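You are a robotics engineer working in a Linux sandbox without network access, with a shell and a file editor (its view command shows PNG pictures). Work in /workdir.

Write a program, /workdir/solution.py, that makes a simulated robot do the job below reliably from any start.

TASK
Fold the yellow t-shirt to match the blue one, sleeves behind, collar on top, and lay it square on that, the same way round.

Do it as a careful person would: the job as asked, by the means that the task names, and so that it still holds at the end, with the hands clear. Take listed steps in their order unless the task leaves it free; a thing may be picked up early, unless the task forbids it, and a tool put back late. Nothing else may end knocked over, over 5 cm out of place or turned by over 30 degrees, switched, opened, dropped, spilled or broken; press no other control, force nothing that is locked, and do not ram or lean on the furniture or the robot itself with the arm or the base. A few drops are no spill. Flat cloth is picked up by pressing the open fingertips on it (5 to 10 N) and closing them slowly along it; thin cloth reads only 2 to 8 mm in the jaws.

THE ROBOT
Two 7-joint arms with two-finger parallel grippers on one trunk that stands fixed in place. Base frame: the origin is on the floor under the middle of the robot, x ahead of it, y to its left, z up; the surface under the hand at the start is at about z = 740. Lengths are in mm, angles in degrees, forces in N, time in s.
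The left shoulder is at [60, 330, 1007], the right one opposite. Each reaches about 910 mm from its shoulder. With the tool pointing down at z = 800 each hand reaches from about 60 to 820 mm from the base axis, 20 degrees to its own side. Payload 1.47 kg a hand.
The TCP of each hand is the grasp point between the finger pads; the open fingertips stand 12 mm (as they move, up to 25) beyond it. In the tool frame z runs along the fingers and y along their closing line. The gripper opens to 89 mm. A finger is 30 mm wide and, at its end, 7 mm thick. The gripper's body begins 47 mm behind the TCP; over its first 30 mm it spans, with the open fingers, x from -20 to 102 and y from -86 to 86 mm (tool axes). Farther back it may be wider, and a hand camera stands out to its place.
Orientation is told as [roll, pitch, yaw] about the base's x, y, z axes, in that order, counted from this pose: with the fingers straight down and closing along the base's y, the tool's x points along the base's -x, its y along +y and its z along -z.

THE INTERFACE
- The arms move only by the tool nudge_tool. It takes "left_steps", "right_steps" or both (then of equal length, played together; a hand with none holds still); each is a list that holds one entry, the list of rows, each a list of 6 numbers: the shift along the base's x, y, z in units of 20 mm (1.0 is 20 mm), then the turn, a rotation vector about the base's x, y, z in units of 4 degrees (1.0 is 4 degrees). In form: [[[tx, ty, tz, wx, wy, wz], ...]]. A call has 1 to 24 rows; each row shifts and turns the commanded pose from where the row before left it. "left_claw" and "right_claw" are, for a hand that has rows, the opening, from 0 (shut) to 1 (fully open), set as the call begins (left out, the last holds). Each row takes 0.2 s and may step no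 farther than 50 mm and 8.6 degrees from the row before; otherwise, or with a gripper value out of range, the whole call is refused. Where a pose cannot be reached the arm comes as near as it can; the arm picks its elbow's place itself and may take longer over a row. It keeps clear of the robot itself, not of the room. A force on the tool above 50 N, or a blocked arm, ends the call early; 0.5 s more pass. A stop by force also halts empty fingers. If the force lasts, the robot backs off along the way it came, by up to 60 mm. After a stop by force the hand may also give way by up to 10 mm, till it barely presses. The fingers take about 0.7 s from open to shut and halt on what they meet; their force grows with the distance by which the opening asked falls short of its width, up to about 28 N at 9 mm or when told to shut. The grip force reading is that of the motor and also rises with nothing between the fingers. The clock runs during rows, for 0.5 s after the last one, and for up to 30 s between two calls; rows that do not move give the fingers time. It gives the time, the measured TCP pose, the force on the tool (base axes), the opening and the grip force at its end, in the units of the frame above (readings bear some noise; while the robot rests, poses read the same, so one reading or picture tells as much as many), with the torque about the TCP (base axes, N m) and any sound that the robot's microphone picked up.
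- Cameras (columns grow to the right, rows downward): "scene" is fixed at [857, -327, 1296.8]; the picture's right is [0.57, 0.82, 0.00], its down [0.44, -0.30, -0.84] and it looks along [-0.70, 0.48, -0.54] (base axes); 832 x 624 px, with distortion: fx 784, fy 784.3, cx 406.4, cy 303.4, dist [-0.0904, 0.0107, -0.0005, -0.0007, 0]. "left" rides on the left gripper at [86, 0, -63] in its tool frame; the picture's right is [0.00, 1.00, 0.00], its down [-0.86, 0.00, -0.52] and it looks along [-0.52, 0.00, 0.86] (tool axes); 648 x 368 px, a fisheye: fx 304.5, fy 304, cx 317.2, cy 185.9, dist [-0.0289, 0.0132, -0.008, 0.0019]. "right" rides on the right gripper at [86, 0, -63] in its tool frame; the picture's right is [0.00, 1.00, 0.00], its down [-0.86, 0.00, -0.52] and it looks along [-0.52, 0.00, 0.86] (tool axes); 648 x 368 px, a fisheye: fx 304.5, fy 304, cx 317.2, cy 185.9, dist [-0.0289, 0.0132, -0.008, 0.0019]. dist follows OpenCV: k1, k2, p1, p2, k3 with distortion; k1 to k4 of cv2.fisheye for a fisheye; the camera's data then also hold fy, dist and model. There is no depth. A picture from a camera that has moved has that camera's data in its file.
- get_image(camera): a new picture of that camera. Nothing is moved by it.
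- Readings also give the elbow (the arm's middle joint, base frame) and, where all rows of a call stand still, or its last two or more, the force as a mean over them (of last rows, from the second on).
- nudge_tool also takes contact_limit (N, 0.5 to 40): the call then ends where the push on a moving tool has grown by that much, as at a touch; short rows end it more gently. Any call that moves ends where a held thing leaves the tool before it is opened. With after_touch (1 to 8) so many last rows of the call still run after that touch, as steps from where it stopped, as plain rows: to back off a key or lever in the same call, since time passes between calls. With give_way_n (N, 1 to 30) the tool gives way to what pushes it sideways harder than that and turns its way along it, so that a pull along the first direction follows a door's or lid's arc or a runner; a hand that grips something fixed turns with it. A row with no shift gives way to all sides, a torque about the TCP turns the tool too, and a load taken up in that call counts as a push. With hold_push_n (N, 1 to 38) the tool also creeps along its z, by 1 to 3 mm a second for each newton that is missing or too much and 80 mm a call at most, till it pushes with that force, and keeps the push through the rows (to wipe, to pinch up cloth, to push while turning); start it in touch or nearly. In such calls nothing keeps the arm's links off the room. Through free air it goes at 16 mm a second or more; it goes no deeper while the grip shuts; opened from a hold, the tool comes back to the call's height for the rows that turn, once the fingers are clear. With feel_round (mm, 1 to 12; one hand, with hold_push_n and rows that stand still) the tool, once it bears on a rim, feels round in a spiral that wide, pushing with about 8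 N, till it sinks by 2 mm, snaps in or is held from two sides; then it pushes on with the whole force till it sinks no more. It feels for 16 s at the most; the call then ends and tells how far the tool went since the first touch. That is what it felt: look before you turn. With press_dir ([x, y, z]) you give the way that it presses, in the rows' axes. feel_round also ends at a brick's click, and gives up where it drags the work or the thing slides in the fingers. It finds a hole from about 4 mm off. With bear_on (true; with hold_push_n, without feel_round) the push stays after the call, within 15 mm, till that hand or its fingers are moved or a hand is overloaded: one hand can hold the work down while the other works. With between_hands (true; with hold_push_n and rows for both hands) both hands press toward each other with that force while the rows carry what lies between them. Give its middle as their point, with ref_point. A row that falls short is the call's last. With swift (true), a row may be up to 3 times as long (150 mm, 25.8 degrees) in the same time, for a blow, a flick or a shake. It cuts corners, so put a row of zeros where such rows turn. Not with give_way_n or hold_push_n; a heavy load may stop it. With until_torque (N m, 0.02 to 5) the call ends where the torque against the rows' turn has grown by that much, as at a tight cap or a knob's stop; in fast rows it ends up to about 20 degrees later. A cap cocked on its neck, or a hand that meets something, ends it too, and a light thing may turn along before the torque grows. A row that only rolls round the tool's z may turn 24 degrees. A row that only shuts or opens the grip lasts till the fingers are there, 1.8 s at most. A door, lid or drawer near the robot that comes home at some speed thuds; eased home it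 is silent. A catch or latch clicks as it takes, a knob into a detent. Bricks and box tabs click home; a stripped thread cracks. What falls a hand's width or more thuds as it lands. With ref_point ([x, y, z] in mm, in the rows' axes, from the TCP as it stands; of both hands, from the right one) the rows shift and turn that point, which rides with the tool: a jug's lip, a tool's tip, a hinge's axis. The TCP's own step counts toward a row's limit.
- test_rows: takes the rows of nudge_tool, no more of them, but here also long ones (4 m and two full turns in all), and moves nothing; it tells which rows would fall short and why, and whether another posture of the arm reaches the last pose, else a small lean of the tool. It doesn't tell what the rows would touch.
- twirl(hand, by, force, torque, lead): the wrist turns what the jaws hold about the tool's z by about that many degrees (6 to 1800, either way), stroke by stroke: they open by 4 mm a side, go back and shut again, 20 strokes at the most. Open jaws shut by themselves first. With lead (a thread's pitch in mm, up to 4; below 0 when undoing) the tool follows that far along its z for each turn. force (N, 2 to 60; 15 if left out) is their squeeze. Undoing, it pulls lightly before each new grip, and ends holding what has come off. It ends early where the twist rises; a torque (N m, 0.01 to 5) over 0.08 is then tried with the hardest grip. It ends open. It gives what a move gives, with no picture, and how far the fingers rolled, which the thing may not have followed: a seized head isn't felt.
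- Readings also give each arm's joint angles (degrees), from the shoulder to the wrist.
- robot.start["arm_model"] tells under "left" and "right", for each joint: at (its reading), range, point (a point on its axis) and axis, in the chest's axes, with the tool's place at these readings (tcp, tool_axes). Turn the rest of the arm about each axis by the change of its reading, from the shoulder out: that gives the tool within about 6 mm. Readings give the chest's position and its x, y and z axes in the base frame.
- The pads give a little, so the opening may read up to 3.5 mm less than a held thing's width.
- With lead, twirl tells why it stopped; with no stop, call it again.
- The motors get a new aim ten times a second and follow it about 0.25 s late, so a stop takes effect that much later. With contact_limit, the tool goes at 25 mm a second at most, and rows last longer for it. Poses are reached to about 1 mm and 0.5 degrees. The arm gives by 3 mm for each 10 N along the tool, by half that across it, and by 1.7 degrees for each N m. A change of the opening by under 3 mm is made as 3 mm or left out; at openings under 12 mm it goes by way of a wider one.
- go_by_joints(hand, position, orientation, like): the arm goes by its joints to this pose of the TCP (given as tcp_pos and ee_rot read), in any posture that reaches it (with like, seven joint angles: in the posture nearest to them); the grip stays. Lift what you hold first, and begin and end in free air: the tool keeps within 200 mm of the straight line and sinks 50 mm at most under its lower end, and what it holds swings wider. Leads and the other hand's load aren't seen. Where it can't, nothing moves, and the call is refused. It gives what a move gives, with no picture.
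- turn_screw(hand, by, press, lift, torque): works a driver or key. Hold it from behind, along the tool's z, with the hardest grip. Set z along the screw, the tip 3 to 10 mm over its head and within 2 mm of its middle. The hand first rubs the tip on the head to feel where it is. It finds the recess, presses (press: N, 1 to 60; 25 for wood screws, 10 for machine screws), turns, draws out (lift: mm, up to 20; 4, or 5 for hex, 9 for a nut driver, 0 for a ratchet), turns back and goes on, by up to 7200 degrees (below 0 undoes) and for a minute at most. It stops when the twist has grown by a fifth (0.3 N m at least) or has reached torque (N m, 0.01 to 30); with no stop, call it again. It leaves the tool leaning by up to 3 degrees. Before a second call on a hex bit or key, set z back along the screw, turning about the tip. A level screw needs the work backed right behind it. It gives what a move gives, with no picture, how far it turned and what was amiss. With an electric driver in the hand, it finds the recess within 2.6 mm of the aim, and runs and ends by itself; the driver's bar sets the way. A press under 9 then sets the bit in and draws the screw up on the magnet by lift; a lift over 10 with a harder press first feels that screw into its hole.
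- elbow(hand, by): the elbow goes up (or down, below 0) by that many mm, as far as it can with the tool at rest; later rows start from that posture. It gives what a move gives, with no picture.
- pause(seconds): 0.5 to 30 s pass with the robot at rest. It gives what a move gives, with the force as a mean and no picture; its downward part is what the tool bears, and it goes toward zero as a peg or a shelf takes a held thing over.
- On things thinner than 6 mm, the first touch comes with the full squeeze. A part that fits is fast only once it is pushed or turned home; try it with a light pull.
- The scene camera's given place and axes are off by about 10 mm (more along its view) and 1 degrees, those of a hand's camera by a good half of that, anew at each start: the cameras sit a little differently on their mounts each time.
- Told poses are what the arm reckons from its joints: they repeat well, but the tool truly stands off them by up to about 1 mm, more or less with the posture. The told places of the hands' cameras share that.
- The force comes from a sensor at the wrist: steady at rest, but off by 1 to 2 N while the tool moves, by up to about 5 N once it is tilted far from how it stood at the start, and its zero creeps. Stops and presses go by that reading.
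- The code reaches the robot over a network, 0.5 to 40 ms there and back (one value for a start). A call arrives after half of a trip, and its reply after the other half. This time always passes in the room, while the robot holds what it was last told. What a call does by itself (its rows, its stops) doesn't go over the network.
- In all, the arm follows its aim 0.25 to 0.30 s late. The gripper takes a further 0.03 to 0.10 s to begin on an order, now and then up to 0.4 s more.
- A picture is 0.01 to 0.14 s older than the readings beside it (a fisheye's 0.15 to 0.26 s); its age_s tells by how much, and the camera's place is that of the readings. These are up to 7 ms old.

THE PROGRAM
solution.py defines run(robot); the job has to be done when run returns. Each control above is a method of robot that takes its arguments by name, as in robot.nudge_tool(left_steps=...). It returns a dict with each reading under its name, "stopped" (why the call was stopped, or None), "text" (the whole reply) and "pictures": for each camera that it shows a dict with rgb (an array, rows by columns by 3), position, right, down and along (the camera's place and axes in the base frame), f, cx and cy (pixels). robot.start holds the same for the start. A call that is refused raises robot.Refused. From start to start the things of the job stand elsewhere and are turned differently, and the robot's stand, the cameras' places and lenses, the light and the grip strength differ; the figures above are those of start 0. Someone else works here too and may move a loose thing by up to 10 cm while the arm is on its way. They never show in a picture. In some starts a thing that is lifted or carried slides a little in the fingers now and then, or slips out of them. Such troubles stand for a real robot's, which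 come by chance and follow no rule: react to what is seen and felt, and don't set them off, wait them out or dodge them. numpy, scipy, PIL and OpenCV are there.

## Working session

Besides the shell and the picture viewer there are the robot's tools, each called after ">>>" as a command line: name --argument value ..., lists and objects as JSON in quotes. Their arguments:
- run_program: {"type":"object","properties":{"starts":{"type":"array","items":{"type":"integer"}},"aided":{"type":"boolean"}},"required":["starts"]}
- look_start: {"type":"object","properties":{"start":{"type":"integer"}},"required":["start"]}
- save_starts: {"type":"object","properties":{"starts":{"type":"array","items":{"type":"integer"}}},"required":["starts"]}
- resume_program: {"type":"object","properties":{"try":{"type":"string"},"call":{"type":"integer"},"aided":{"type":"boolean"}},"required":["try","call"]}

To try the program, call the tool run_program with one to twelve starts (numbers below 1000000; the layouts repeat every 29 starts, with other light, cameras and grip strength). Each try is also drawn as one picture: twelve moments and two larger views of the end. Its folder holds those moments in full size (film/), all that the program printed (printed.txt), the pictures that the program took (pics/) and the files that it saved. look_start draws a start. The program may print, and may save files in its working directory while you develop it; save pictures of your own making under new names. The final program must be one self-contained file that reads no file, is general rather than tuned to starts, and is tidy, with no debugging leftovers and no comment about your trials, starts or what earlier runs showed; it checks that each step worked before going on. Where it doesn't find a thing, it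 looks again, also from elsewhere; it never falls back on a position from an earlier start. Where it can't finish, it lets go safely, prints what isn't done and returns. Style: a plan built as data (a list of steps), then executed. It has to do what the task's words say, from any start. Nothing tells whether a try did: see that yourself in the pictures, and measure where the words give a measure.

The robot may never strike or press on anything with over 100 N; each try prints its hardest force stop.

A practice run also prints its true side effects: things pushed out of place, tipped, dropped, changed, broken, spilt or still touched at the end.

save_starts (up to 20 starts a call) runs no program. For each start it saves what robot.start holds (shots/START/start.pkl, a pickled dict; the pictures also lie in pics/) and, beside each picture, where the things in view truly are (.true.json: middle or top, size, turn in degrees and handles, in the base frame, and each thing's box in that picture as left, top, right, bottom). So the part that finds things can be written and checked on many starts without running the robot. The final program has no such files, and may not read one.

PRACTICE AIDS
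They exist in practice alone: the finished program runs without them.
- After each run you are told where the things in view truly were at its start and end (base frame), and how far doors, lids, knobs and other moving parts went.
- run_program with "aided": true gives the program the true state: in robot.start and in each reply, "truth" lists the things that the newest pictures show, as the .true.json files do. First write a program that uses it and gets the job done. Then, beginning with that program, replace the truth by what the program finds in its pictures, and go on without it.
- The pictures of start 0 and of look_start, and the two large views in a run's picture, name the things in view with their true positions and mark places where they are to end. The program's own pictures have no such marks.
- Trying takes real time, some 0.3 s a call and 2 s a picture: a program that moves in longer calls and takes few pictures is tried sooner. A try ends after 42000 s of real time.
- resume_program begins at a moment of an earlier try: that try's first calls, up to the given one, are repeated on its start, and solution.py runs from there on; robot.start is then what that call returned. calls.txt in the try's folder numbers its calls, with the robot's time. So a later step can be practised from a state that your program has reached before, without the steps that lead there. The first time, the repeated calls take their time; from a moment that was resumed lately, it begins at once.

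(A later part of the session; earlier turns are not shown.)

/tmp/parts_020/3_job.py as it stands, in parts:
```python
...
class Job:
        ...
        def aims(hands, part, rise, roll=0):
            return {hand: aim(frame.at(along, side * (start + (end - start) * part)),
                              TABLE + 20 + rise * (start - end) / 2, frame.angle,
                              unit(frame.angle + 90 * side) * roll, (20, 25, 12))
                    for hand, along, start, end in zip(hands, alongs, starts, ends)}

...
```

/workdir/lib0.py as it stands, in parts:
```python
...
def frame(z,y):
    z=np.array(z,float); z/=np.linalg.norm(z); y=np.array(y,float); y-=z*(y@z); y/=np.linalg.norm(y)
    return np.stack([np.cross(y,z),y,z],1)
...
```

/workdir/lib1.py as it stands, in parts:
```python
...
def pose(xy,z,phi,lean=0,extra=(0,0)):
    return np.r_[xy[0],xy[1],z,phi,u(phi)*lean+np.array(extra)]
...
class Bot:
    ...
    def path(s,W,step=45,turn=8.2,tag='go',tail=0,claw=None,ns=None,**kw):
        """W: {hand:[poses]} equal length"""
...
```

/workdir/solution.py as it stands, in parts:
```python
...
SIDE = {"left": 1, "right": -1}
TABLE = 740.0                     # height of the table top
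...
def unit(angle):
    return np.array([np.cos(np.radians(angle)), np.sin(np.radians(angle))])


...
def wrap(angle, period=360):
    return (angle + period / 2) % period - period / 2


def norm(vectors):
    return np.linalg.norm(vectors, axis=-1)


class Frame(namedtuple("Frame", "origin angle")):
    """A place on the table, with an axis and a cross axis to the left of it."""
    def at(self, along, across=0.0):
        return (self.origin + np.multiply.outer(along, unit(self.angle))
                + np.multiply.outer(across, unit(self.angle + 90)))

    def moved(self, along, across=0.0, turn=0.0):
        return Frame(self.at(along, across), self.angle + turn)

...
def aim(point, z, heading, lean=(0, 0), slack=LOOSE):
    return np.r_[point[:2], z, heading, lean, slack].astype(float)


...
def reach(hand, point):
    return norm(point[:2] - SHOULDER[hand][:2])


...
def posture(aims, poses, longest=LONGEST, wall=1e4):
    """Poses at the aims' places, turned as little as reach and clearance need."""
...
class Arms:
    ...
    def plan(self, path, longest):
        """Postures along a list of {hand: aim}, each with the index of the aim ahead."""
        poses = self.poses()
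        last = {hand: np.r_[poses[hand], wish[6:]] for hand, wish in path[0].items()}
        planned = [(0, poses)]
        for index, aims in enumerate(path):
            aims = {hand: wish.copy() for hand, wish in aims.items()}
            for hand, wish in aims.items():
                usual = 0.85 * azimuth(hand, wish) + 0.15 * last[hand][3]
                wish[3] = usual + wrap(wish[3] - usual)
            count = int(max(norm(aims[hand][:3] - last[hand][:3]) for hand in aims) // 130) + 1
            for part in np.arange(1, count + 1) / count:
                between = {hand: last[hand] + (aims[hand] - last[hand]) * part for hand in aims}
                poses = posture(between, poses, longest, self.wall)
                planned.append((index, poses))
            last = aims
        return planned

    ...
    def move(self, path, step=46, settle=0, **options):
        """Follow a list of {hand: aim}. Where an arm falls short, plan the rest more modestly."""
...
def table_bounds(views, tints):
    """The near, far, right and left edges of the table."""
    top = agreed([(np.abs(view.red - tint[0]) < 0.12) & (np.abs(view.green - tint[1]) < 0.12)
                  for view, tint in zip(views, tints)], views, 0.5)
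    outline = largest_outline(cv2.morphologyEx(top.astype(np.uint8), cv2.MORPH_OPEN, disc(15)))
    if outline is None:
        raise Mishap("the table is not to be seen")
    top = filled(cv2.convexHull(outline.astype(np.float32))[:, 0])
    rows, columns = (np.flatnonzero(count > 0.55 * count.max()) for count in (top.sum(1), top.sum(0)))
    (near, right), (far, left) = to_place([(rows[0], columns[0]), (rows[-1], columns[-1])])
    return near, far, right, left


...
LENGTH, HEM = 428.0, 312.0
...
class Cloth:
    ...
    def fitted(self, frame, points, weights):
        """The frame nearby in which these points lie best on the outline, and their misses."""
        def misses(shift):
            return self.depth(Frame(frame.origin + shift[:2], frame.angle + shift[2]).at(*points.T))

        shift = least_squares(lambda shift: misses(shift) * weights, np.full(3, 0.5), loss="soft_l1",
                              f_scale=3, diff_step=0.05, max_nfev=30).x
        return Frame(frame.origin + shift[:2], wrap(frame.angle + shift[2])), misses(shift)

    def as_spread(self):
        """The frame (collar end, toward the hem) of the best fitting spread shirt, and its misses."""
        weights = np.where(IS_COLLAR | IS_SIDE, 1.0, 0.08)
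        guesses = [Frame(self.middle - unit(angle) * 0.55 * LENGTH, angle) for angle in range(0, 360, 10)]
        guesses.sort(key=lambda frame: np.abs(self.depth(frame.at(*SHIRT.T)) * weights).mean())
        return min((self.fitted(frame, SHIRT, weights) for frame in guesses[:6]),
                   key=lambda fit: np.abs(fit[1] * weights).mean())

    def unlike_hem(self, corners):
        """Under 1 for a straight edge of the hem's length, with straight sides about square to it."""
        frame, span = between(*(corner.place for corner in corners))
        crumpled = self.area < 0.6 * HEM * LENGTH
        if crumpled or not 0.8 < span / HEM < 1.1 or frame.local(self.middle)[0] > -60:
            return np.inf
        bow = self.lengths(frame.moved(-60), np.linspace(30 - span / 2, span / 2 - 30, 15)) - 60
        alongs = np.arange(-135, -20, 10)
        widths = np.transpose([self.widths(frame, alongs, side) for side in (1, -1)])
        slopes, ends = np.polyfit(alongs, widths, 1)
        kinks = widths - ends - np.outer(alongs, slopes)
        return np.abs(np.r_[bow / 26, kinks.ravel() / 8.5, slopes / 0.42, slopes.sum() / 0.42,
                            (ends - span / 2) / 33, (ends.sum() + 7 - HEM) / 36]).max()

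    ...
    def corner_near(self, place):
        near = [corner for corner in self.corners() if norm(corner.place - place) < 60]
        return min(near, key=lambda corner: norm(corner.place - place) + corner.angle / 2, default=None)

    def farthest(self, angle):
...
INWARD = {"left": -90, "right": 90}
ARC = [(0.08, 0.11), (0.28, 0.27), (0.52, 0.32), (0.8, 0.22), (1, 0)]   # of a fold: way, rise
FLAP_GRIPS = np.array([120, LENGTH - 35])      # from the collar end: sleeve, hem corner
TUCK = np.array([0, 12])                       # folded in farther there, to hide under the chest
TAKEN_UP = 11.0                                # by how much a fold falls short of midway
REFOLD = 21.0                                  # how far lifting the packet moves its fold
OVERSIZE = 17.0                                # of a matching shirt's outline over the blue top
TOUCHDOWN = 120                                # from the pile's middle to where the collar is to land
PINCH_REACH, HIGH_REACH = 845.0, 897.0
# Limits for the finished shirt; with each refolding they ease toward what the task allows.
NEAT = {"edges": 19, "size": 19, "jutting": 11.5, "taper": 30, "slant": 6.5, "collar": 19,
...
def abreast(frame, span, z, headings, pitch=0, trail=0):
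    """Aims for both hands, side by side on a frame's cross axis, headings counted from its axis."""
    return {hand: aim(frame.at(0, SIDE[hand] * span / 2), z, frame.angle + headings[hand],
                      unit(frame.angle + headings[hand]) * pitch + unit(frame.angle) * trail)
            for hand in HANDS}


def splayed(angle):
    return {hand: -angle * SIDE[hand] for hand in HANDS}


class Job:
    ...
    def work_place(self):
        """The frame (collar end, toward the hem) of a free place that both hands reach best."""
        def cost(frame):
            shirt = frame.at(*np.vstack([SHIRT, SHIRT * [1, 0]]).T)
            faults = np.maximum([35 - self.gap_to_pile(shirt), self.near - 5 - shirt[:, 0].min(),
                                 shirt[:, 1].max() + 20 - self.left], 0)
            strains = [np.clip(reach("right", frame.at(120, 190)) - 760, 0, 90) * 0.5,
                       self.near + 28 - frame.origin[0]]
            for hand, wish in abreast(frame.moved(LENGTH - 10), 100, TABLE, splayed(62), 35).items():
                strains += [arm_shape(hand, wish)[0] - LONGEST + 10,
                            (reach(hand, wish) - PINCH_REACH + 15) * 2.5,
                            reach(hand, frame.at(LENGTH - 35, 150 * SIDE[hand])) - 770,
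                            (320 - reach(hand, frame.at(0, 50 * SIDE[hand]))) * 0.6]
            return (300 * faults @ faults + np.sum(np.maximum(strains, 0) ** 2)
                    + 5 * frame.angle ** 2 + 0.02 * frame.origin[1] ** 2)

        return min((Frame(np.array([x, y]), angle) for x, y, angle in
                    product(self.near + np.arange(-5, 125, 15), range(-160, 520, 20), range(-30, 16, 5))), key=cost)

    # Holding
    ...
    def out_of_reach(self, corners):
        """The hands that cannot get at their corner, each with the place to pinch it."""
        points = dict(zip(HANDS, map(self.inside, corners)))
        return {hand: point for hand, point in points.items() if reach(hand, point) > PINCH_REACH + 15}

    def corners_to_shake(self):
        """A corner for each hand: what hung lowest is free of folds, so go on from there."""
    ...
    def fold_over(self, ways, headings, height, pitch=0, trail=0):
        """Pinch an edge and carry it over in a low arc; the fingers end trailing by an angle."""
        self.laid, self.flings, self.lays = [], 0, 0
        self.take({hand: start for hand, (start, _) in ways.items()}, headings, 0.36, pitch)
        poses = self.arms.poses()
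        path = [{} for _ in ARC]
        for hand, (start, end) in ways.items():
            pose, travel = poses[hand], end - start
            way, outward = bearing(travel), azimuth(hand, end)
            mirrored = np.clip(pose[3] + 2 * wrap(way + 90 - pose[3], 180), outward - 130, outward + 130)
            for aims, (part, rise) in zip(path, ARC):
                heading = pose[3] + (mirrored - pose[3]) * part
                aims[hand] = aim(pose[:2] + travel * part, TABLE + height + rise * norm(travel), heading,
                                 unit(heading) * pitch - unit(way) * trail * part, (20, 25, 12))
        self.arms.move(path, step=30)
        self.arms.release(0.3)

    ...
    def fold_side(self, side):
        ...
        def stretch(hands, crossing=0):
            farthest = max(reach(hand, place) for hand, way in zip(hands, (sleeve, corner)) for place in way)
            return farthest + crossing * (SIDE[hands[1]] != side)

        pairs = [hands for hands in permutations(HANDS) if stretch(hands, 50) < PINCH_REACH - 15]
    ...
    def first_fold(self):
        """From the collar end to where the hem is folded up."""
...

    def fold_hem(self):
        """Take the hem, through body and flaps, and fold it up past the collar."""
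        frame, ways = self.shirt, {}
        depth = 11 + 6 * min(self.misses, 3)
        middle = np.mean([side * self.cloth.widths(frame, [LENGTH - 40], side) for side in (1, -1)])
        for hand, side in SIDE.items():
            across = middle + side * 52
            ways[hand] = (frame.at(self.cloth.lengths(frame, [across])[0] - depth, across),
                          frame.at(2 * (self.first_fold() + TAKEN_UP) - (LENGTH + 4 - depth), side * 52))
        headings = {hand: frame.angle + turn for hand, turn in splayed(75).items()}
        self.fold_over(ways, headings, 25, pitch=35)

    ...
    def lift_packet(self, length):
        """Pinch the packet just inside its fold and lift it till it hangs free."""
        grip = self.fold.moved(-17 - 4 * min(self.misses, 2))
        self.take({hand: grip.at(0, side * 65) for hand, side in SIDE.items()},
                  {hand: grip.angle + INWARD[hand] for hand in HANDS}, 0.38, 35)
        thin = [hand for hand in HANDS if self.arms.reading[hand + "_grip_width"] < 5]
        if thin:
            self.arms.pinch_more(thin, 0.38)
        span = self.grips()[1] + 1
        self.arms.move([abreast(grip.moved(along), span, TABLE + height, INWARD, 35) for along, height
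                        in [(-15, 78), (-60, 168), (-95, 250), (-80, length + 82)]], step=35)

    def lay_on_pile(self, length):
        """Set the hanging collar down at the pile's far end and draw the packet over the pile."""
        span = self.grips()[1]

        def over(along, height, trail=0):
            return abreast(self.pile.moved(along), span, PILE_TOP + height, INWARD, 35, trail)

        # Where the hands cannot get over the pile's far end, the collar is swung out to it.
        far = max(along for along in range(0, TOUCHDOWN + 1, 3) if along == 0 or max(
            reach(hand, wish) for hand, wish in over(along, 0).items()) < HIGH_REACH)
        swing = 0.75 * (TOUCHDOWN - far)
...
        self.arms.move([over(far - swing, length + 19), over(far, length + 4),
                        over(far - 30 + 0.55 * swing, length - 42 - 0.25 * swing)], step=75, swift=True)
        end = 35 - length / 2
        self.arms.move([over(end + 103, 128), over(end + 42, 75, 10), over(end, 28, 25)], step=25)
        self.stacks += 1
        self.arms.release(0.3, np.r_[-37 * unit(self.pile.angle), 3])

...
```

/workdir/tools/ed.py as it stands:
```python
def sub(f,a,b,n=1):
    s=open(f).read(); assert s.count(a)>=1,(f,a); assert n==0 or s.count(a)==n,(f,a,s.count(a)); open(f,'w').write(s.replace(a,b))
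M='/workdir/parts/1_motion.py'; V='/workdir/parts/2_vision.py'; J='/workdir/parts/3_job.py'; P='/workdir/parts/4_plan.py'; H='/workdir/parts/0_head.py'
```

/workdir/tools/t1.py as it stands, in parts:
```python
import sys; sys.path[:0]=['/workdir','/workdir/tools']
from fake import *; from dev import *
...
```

```bash
cd /workdir && cat > /tmp/e5.py <<'E'
import sys; sys.path.insert(0,'/workdir/tools')
from ed import *
sub(M,'''                between = {hand: last[hand] + (aims[hand] - last[hand]) * part for hand in aims}
                poses = posture(between, poses, longest, self.wall)''','''                passing = {hand: last[hand] + (aims[hand] - last[hand]) * part for hand in aims}
                poses = posture(passing, poses, longest, self.wall)''')
sub(V,'''    rows, columns = (np.flatnonzero(count > 0.55 * count.max()) for count in (top.sum(1), top.sum(0)))
''','''    rows, columns = (np.flatnonzero(count > 0.55 * count.max())
                     for count in (top.sum(1), top.sum(0)))
''')
sub(V,'''        shift = least_squares(lambda shift: misses(shift) * weights, np.full(3, 0.5), loss="soft_l1",
                              f_scale=3,''','''        shift = least_squares(lambda shift: misses(shift) * weights, np.full(3, 0.5),
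                              loss="soft_l1", f_scale=3,''')
sub(V,'"""The frame (collar end, toward the hem) of the best fitting spread shirt, and its misses."""','"""The frame (collar end, toward the hem) and misses of the best fitting spread shirt."""')
sub(V,'''        guesses = [Frame(self.middle - unit(angle) * 0.55 * LENGTH, angle) for angle in range(0, 360, 10)]
''','''        guesses = [Frame(self.middle, angle).moved(-0.55 * LENGTH) for angle in range(0, 360, 10)]
''')
sub(V,"with straight sides about square to it.","with straight sides square to it.")
sub(V,'''        return min(near, key=lambda corner: norm(corner.place - place) + corner.angle / 2, default=None)
''','''        return min(near, default=None,
                   key=lambda corner: norm(corner.place - place) + corner.angle / 2)
''')
s=open(J).read(); a=s.index('FLAP_GRIPS = '); b=s.index('# Limits for')
s=s[:a]+'''FLAP_GRIPS = np.array([120, LENGTH - 35])   # from the collar end: sleeve, hem corner
TUCK = np.array([0, 11])                    # folded in farther there, to hide under the chest
TAKEN_UP = 11.0                             # by how much a fold falls short of midway
REFOLD = 21.0                               # how far lifting the packet moves its fold
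OVERSIZE = 17.0                             # of a matching shirt's outline over the blue top
TOUCHDOWN = 120                             # from the pile's middle to where the collar lands
PINCH_REACH, HIGH_REACH = 845.0, 897.0      # from a shoulder: on the table, high above it
'''+s[b:]; open(J,'w').write(s)
sub(J,'''            for hand, wish in abreast(frame.moved(LENGTH - 10), 100, TABLE, splayed(62), 35).items():
''','''            at_hem = abreast(frame.moved(LENGTH - 10), 100, TABLE, splayed(62), 35)
            for hand, wish in at_hem.items():
''')
sub(J,'''        return min((Frame(np.array([x, y]), angle) for x, y, angle in
                    product(self.near + np.arange(-5, 125, 15), range(-160, 520, 20), range(-30, 16, 5))), key=cost)
''','''        places = product(self.near + np.arange(-5, 125, 15), range(-160, 520, 20))
        return min((Frame(np.array(place), angle) for place in places
                    for angle in range(-30, 16, 5)), key=cost)
''')
sub(J,'''        return {hand: point for hand, point in points.items() if reach(hand, point) > PINCH_REACH + 15}
''','''        return {hand: point for hand, point in points.items()
                if reach(hand, point) > PINCH_REACH + 15}
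''')
sub(J,'''            mirrored = np.clip(pose[3] + 2 * wrap(way + 90 - pose[3], 180), outward - 130, outward + 130)
''','''            mirrored = np.clip(pose[3] + 2 * wrap(way + 90 - pose[3], 180),
                               outward - 130, outward + 130)
''')
sub(J,'''                aims[hand] = aim(pose[:2] + travel * part, TABLE + height + rise * norm(travel), heading,
                                 unit(heading) * pitch - unit(way) * trail * part, (20, 25, 12))
''','''                lean = unit(heading) * pitch - unit(way) * trail * part
                aims[hand] = aim(pose[:2] + travel * part, TABLE + height + rise * norm(travel),
                                 heading, lean, (20, 25, 12))
''')
sub(J,'''            farthest = max(reach(hand, place) for hand, way in zip(hands, (sleeve, corner)) for place in way)
''','''            farthest = max(reach(hand, place) for hand, way in zip(hands, (sleeve, corner))
                           for place in way)
''')
sub(J,'''        for hand, side in SIDE.items():
            across = middle + side * 52
''','''        landing = 2 * (self.first_fold() + TAKEN_UP) - (LENGTH + 4 - depth)
        for hand, side in SIDE.items():
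            across = middle + side * 52
''')
sub(J,"frame.at(2 * (self.first_fold() + TAKEN_UP) - (LENGTH + 4 - depth), side * 52))","frame.at(landing, side * 52))")
sub(J,'''        self.arms.move([abreast(grip.moved(along), span, TABLE + height, INWARD, 35) for along, height
                        in [(-15, 78), (-60, 168), (-95, 250), (-80, length + 82)]], step=35)
''','''        rising = [(-15, 78), (-60, 168), (-95, 250), (-80, length + 82)]
        self.arms.move([abreast(grip.moved(along), span, TABLE + height, INWARD, 35)
                        for along, height in rising], step=35)
''')
sub(J,'''length - 42 - 0.25 * swing)], step=75, swift=True)
''','''length - 42 - 0.25 * swing)],
                       step=75, swift=True)
''')
E
python3 /tmp/e5.py && python3 tools/mk.py final && awk 'length>100{print FILENAME":"FNR": "length": "$0}' solution.py; python3 tools/t1.py 4 & python3 tools/t1.py 18 & python3 tools/t1.py 0; wait; sed -n '655,672p;855,895p;950,1240p' solution.py
```

```text
0 table 283 pile [ 549. -239.] -26 work Frame(origin=array([338., 120.]), angle=0) 30
not neat enough: size, creases
False
57
4 table 349 pile [566.  18.] -28 work Frame(origin=array([359., 420.]), angle=-25) 21
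not neat enough: size, creases
False
57
18 table 283 pile [ 615. -327.] -26 work Frame(origin=array([323.,   0.]), angle=0) 27
not neat enough: size
False
59
         ((430, 260, 1000, -45, 55), (430, -200, 1000, 45, 55)),
         ((620, 250, 1000, -125, 35), (620, -200, 1000, 125, 35)),
         ((520, 200, 1120, 60, 30), (520, -200, 1120, -50, 30))]
INWARD = {"left": -90, "right": 90}
ARC = [(0.08, 0.11), (0.28, 0.27), (0.52, 0.32), (0.8, 0.22), (1, 0)]   # of a fold: way, rise
FLAP_GRIPS = np.array([120, LENGTH - 35])   # from the collar end: sleeve, hem corner
TUCK = np.array([0, 11])                    # folded in farther there, to hide under the chest
TAKEN_UP = 11.0                             # by how much a fold falls short of midway
REFOLD = 21.0                               # how far lifting the packet moves its fold
OVERSIZE = 17.0                             # of a matching shirt's outline over the blue top
TOUCHDOWN = 120                             # from the pile's middle to where the collar lands
PINCH_REACH, HIGH_REACH = 845.0, 897.0      # from a shoulder: on the table, high above it
# Limits for the finished shirt; with each refolding they ease toward what the task allows.
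NEAT = {"edges": 19, "size": 19, "jutting": 11.5, "taper": 30, "slant": 6.5, "collar": 19,
        "creases": 7.8, "bare blue": 28}


def pitched(point, z, heading, pitch, slack=LOOSE):
        path = [{hand: raised(pose, 110) for hand, pose in poses.items()}]
        for part in np.arange(1, count + 1) / count:
            now = Frame(*(old + (new - old) * part for old, new in zip(frame, station)))
            turned = {hand: (poses[hand][3] - frame.angle) * (1 - part) + headings[hand] * part
                      for hand in HANDS}
            path.append(abreast(now, span, 850 + (z - 850) * part, turned))
        self.arms.move(path)
        self.arms.move([abreast(station, span + 260, z, headings)], step=10, contact_limit=3)
        return self.grips()[1] - 6

    def inside(self, corner):
        """Where to pinch a corner: farther in after empty pinches, or to clear the pile's edge."""
        depths = 17 + 9 * min(self.misses, 3) + np.arange(0, 30, 4)
        points = Frame(corner.place, corner.outward).at(-depths)
        return min(points, key=lambda point: 0 < self.gap_to_pile(point) < 38)

    def out_of_reach(self, corners):
        """The hands that cannot get at their corner, each with the place to pinch it."""
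        points = dict(zip(HANDS, map(self.inside, corners)))
        return {hand: point for hand, point in points.items()
                if reach(hand, point) > PINCH_REACH + 15}

    def corners_to_shake(self):
        """A corner for each hand: what hung lowest is free of folds, so go on from there."""
        cloth, pairs = self.cloth, []
        if self.flings % 6:
            lowest = cloth.farthest(self.free_edge)
            side = np.sign(Frame(cloth.middle, self.free_edge).local(lowest.place)[1])
            others = [cloth.farthest(self.free_edge + side * turn)
                      for turn in [-55] * (self.flings % 2) + [115, -115]]
            pairs = [(lowest, other) for other in others if norm(lowest.place - other.place) > 150]
        pairs = [sorted(two, key=lambda corner: -corner.place @ unit(80))
                 for two in pairs + [cloth.ends()]]
        return min(pairs, key=lambda two: len(self.out_of_reach(two)))

    def fetch(self, hand, point):
        """Have the other hand pinch a point and draw it to where this hand can reach it."""
        helper = HANDS[hand == "left"]
        place = self.work.at(140, 110 * SIDE[hand])
        self.take({helper: point}, {helper: azimuth(helper, point)}, 0.45)
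        self.arms.move([{helper: aim(spot, z, azimuth(helper, spot))}
        self.arms.move([abreast(self.work.moved(along), span, TABLE + height, headings)
                        for along, height in [(LENGTH - 62, 35), (LENGTH - 37, 10)]], step=40)
        self.arms.release(0.4)
        self.laid = [self.work.at(LENGTH - 10, side * HEM / 2) for side in (1, -1)]
        self.free_edge, self.flings = self.work.angle + 180, 1

    def spread(self):
        """One move toward a shirt that lies flat and face down, its collar toward the robot."""
        cloth, laid, self.laid = self.cloth, self.laid, []
        self.find_pile()
        self.work = self.work_place()
        hem = [cloth.corner_near(place) for place in laid]
        if not hem or None in hem:
            hem = cloth.hem()
        hem = hem[::-1] if cloth.face_up else hem
        crossed = hem and abs(between(hem[0].place, hem[1].place)[0].angle) > 115
        hem = hem[::-1] if crossed else hem
        if hem and self.lays < 4 and not self.out_of_reach(hem):
            self.lays += 1
            return self.turn_hem(hem) if crossed else self.lay_by_hem(hem)
        corners, self.lays = self.corners_to_shake(), 0
        for hand, point in self.out_of_reach(corners).items():
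            return self.fetch(hand, point)
        return self.fling(corners)

    def is_spread(self):
        cloth = self.cloth
        frame, misses = cloth.as_spread()
        sleeves = [cloth.widths(frame, range(70, 180, 10), side).max() for side in (1, -1)]
        lengths = cloth.lengths(frame, (-120, 0, 120))
        self.shirt = frame
        return (not cloth.face_up and np.abs(misses[IS_COLLAR | IS_SIDE]).max() < 19
                and min(sleeves) > 176 and (np.abs(lengths - LENGTH) < [23, 16, 23]).all()
                and norm(frame.origin - self.work.origin) < 60
                and abs(wrap(frame.angle - self.work.angle)) < 15)

    # Folding

    def half_widths(self, alongs):
        """How far the folded sides are to lie from the middle line."""
        return self.pile_size[1] / 2 - np.interp(alongs, FLAP_GRIPS, TUCK)

    def fold_over(self, ways, headings, height, pitch=0, trail=0):
        """Pinch an edge and carry it over in a low arc; the fingers end trailing by an angle."""
        self.laid, self.flings, self.lays = [], 0, 0
        self.take({hand: start for hand, (start, _) in ways.items()}, headings, 0.36, pitch)
        poses = self.arms.poses()
        path = [{} for _ in ARC]
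        for hand, (start, end) in ways.items():
            pose, travel = poses[hand], end - start
            way, outward = bearing(travel), azimuth(hand, end)
            mirrored = np.clip(pose[3] + 2 * wrap(way + 90 - pose[3], 180),
                               outward - 130, outward + 130)
            for aims, (part, rise) in zip(path, ARC):
                heading = pose[3] + (mirrored - pose[3]) * part
                lean = unit(heading) * pitch - unit(way) * trail * part
                aims[hand] = aim(pose[:2] + travel * part, TABLE + height + rise * norm(travel),
                                 heading, lean, (20, 25, 12))
        self.arms.move(path, step=30)
        self.arms.release(0.3)

    def flap_way(self, side, along, fold, shift=0):
        """Where to pinch a side's edge, and where to lay that for a fold so far from the middle."""
        edge = self.cloth.widths(self.shirt, [along], side)[0] - 13 - 6 * min(self.misses, 3)
        return (self.shirt.at(along, side * edge),
                self.shirt.at(along + shift, side * (2 * (fold + TAKEN_UP) - edge)))

    def fold_flap(self, ways):
        self.fold_over(ways, dict.fromkeys(ways, self.shirt.angle), 20, trail=35)

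    def sleeve_place(self, side):
        """How far from the collar end a sleeve stands out."""
        alongs = np.arange(40, 260, 5)
        widths = self.cloth.widths(self.shirt, alongs, side)
        return np.average(alongs, weights=np.maximum(widths - widths.max() + 25, 0))

    def fold_side(self, side):
        """Fold a sleeve and the hem corner behind it over the back: at once, or else in turn."""
        folds = self.half_widths(FLAP_GRIPS)
        sleeve, corner = (self.flap_way(side, *place) for place in zip(FLAP_GRIPS, folds))

        def stretch(hands, crossing=0):
            farthest = max(reach(hand, place) for hand, way in zip(hands, (sleeve, corner))
                           for place in way)
            return farthest + crossing * (SIDE[hands[1]] != side)

        pairs = [hands for hands in permutations(HANDS) if stretch(hands, 50) < PINCH_REACH - 15]
        if pairs:
            hands = min(pairs, key=lambda hands: stretch(hands, 20))
            return self.fold_flap(dict(zip(hands, (sleeve, corner))))
        hand = min(HANDS, key=lambda hand: stretch([hand] * 2))
        before = self.sleeve_place(side)
        self.fold_flap({hand: corner})
        self.survey(self.shirt.at(LENGTH / 2))
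        # The corner has drawn the sleeve after it, so the sleeve is laid back toward the collar.
        drawn = np.clip(self.sleeve_place(side) - before + 10, 10, 50)
        self.fold_flap({hand: self.flap_way(side, 105 + drawn, folds[0] - 8, -drawn)})

    def is_folded(self, sides):
        """Whether just these sides are folded in, straight and to the right width."""
        shape, weights = SHIRT.copy(), np.where(IS_COLLAR | IS_SIDE, 1.0, 0.08)
        judged = IS_COLLAR | IS_SIDE
        for side in sides:
            shape[:, 1] = side * np.minimum(side * shape[:, 1], self.half_widths(shape[:, 0]))
            judged = judged | (IS_SLEEVE & (side * shape[:, 1] > 0))
        frame = Frame(self.cloth.middle - unit(self.shirt.angle) * 0.52 * LENGTH, self.shirt.angle)
        frame, misses = self.cloth.fitted(frame, shape, weights)
        length = self.cloth.extent(frame.origin, frame.angle)
        if np.abs(misses[judged]).max() > 20 or abs(length - LENGTH) > 25:
            return False
        self.shirt = frame
        return True

    def first_fold(self):
        """From the collar end to where the hem is folded up."""
        return self.pile_size[0] + OVERSIZE - REFOLD

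    def fold_hem(self):
        """Take the hem, through body and flaps, and fold it up past the collar."""
        frame, ways = self.shirt, {}
        depth = 11 + 6 * min(self.misses, 3)
        middle = np.mean([side * self.cloth.widths(frame, [LENGTH - 40], side) for side in (1, -1)])
        landing = 2 * (self.first_fold() + TAKEN_UP) - (LENGTH + 4 - depth)
        for hand, side in SIDE.items():
            across = middle + side * 52
            ways[hand] = (frame.at(self.cloth.lengths(frame, [across])[0] - depth, across),
                          frame.at(landing, side * 52))
        headings = {hand: frame.angle + turn for hand, turn in splayed(75).items()}
        self.fold_over(ways, headings, 25, pitch=35)

    def is_packet(self):
        """Whether the shirt lies folded in half, square, and with its fold where it belongs."""
        box, size = box_of(self.cloth.outline, self.shirt.angle)
        frame = Frame(box.at(box.local(self.shirt.origin)[0]), box.angle)
        folds = self.cloth.lengths(frame, (-55, 0, 55))
        widths = np.array([self.cloth.widths(frame, range(40, 170, 40), side) for side in (1, -1)])
        self.fold = frame.moved(np.median(folds))
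        return (self.gap_to_pile(box.origin) > 0 and np.abs(folds - self.first_fold()).max() < 20
                and abs(wrap(box.angle - self.shirt.angle)) < 10
                and np.abs(widths - self.half_widths(0)).max() < 22)

    # Stacking

    def lift_packet(self, length):
        """Pinch the packet just inside its fold and lift it till it hangs free."""
        grip = self.fold.moved(-17 - 4 * min(self.misses, 2))
        self.take({hand: grip.at(0, side * 65) for hand, side in SIDE.items()},
                  {hand: grip.angle + INWARD[hand] for hand in HANDS}, 0.38, 35)
        thin = [hand for hand in HANDS if self.arms.reading[hand + "_grip_width"] < 5]
        if thin:
            self.arms.pinch_more(thin, 0.38)
        span = self.grips()[1] + 1
        rising = [(-15, 78), (-60, 168), (-95, 250), (-80, length + 82)]
        self.arms.move([abreast(grip.moved(along), span, TABLE + height, INWARD, 35)
                        for along, height in rising], step=35)

    def lay_on_pile(self, length):
        """Set the hanging collar down at the pile's far end and draw the packet over the pile."""
        span = self.grips()[1]

        def over(along, height, trail=0):
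            return abreast(self.pile.moved(along), span, PILE_TOP + height, INWARD, 35, trail)

        # Where the hands cannot get over the pile's far end, the collar is swung out to it.
        far = max(along for along in range(0, TOUCHDOWN + 1, 3) if along == 0 or max(
            reach(hand, wish) for hand, wish in over(along, 0).items()) < HIGH_REACH)
        swing = 0.75 * (TOUCHDOWN - far)
        self.arms.move([over(far - 2 * swing, length + rise) for rise in (42, 19)], settle=9)
        self.arms.move([over(far - swing, length + 19), over(far, length + 4),
                        over(far - 30 + 0.55 * swing, length - 42 - 0.25 * swing)],
                       step=75, swift=True)
        end = 35 - length / 2
        self.arms.move([over(end + 103, 128), over(end + 42, 75, 10), over(end, 28, 25)], step=25)
        self.stacks += 1
        self.arms.release(0.3, np.r_[-37 * unit(self.pile.angle), 3])

    def stack(self):
        """Lift the packet by its fold and turn it over onto the pile."""
        if not self.find_pile():
            raise Mishap("the blue shirt is not to be seen")
        length = self.shirt.local(self.fold.origin)[0] + REFOLD + 5
        self.lift_packet(length)
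        self.lay_on_pile(length)

    def outline_faults(self, cloth):
        """How far the outline of the shirt on the pile is from square and flush."""
        local, size = self.pile.local(cloth.outline), self.pile_size + OVERSIZE
        edges = np.array([local.max(0), -local.min(0)]) - size / 2
        alongs = np.linspace(local[:, 0].min() + 28, local[:, 0].max() - 55, 30)
        sides = np.array([cloth.widths(self.pile, alongs, side) for side in (1, -1)])
        return {"edges": np.abs(edges).max(),
                "size": np.abs(np.r_[edges.sum(0), np.median(sides.sum(0)) - size[1]]).max(),
                "jutting": np.max(sides - np.linspace(sides[:, 0], sides[:, -1], len(alongs)).T),
                "taper": np.ptp(sides.sum(0)),
                "slant": abs(np.degrees(np.polyfit(alongs, (sides[0] - sides[1]) / 2, 1)[0]))}

    def surface_faults(self, cloth, picture):
        """How far the collar is off the middle, how creased the top is, and how much blue shows."""
        along, across = self.pile.local(cloth.outline).T
        top = self.pile.moved(along.max(), (across.min() + across.max()) / 2)
        view = overhead(picture, STACK_TOP)
        plain = ndimage.binary_erosion(self.mask_of([picture], STACK_TOP, 0, is_yellow), disc(14))
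        plain &= cloth.mask & (top.local(GRID)[..., 0] < -75)
        blue = self.mask_of([picture], PILE_TOP - 6, 0, is_blue) & (cloth.depths > -60)
        return {"collar": abs(collar_offset(dark_lines(view, 4.5) * (cloth.depths > 6), top)),
                "creases": 100 * np.sort(dark_lines(view, 7.5) * plain, axis=None)[-60],
                "bare blue": np.max(-cloth.depths * ndimage.binary_opening(blue, disc(12)))}

    def is_stacked(self):
        """Whether the shirt lies on the pile face up, the same way round, and neatly."""
        pictures = self.look_down(self.pile.origin, 1060)
        cloth = self.cloth_in(pictures, STACK_TOP, 0)
        if (cloth is None or not cloth.face_up
                or self.pile.local(to_place(ndimage.center_of_mass(cloth.print)))[0] > 0):
            return False
        faults = {**self.outline_faults(cloth), **self.surface_faults(cloth, *pictures)}
        leeway = min(0.94 + 0.06 * self.stacks, 1.3)
        untidy = [name for name, limit in NEAT.items() if faults[name] > leeway * limit]
        if untidy:
            print("not neat enough: " + ", ".join(untidy))
        return not untidy


# ---------------------------------------------------------------- the plan

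Step = namedtuple("Step", "name action check")
PLAN = [
    Step("spread the shirt face down", Job.spread, Job.is_spread),
    Step("fold one side in", partial(Job.fold_side, side=1), partial(Job.is_folded, sides=[1])),
    Step("fold the other side in", partial(Job.fold_side, side=-1),
         partial(Job.is_folded, sides=[1, -1])),
    Step("fold the hem up", Job.fold_hem, Job.is_packet),
    Step("lay the shirt on the pile", Job.stack, Job.is_stacked),
]
MOST_MOVES = 72


def attempt(job, stage):
    """Try one step of the plan and look; give the number of steps that then stand done."""
    step = PLAN[stage]
    try:
        step.action(job)
    except (Mishap, job.robot.Refused) as trouble:
        print(f"{step.name}: {trouble}")
        job.let_go()
    job.survey(job.work.at(LENGTH / 2))
    for done in range(stage + 1, max(stage - 1, 0), -1):
        if PLAN[done - 1].check(job):
            return done
    return 0


def get_bearings(job):
    """Look round, from other places if need be."""
    for shift in (0, 80, -80):
        try:
            return job.look_round(shift)
        except Mishap as trouble:
            print(f"look round: {trouble}")
    raise Mishap("the things of the job were not found")


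def run(robot):
    job, stage = Job(robot), 0
    try:
        get_bearings(job)
        for _ in range(MOST_MOVES):
            stage = attempt(job, stage)
            if stage == len(PLAN):
                print("The yellow shirt lies folded on the blue one.")
                return
    except (Mishap, robot.Refused) as trouble:
        print(f"Giving up: {trouble}")
        job.arms.stay(HANDS, 3, claw=1)
    print("Not done: " + "; ".join(step.name for step in PLAN[stage:]))
```

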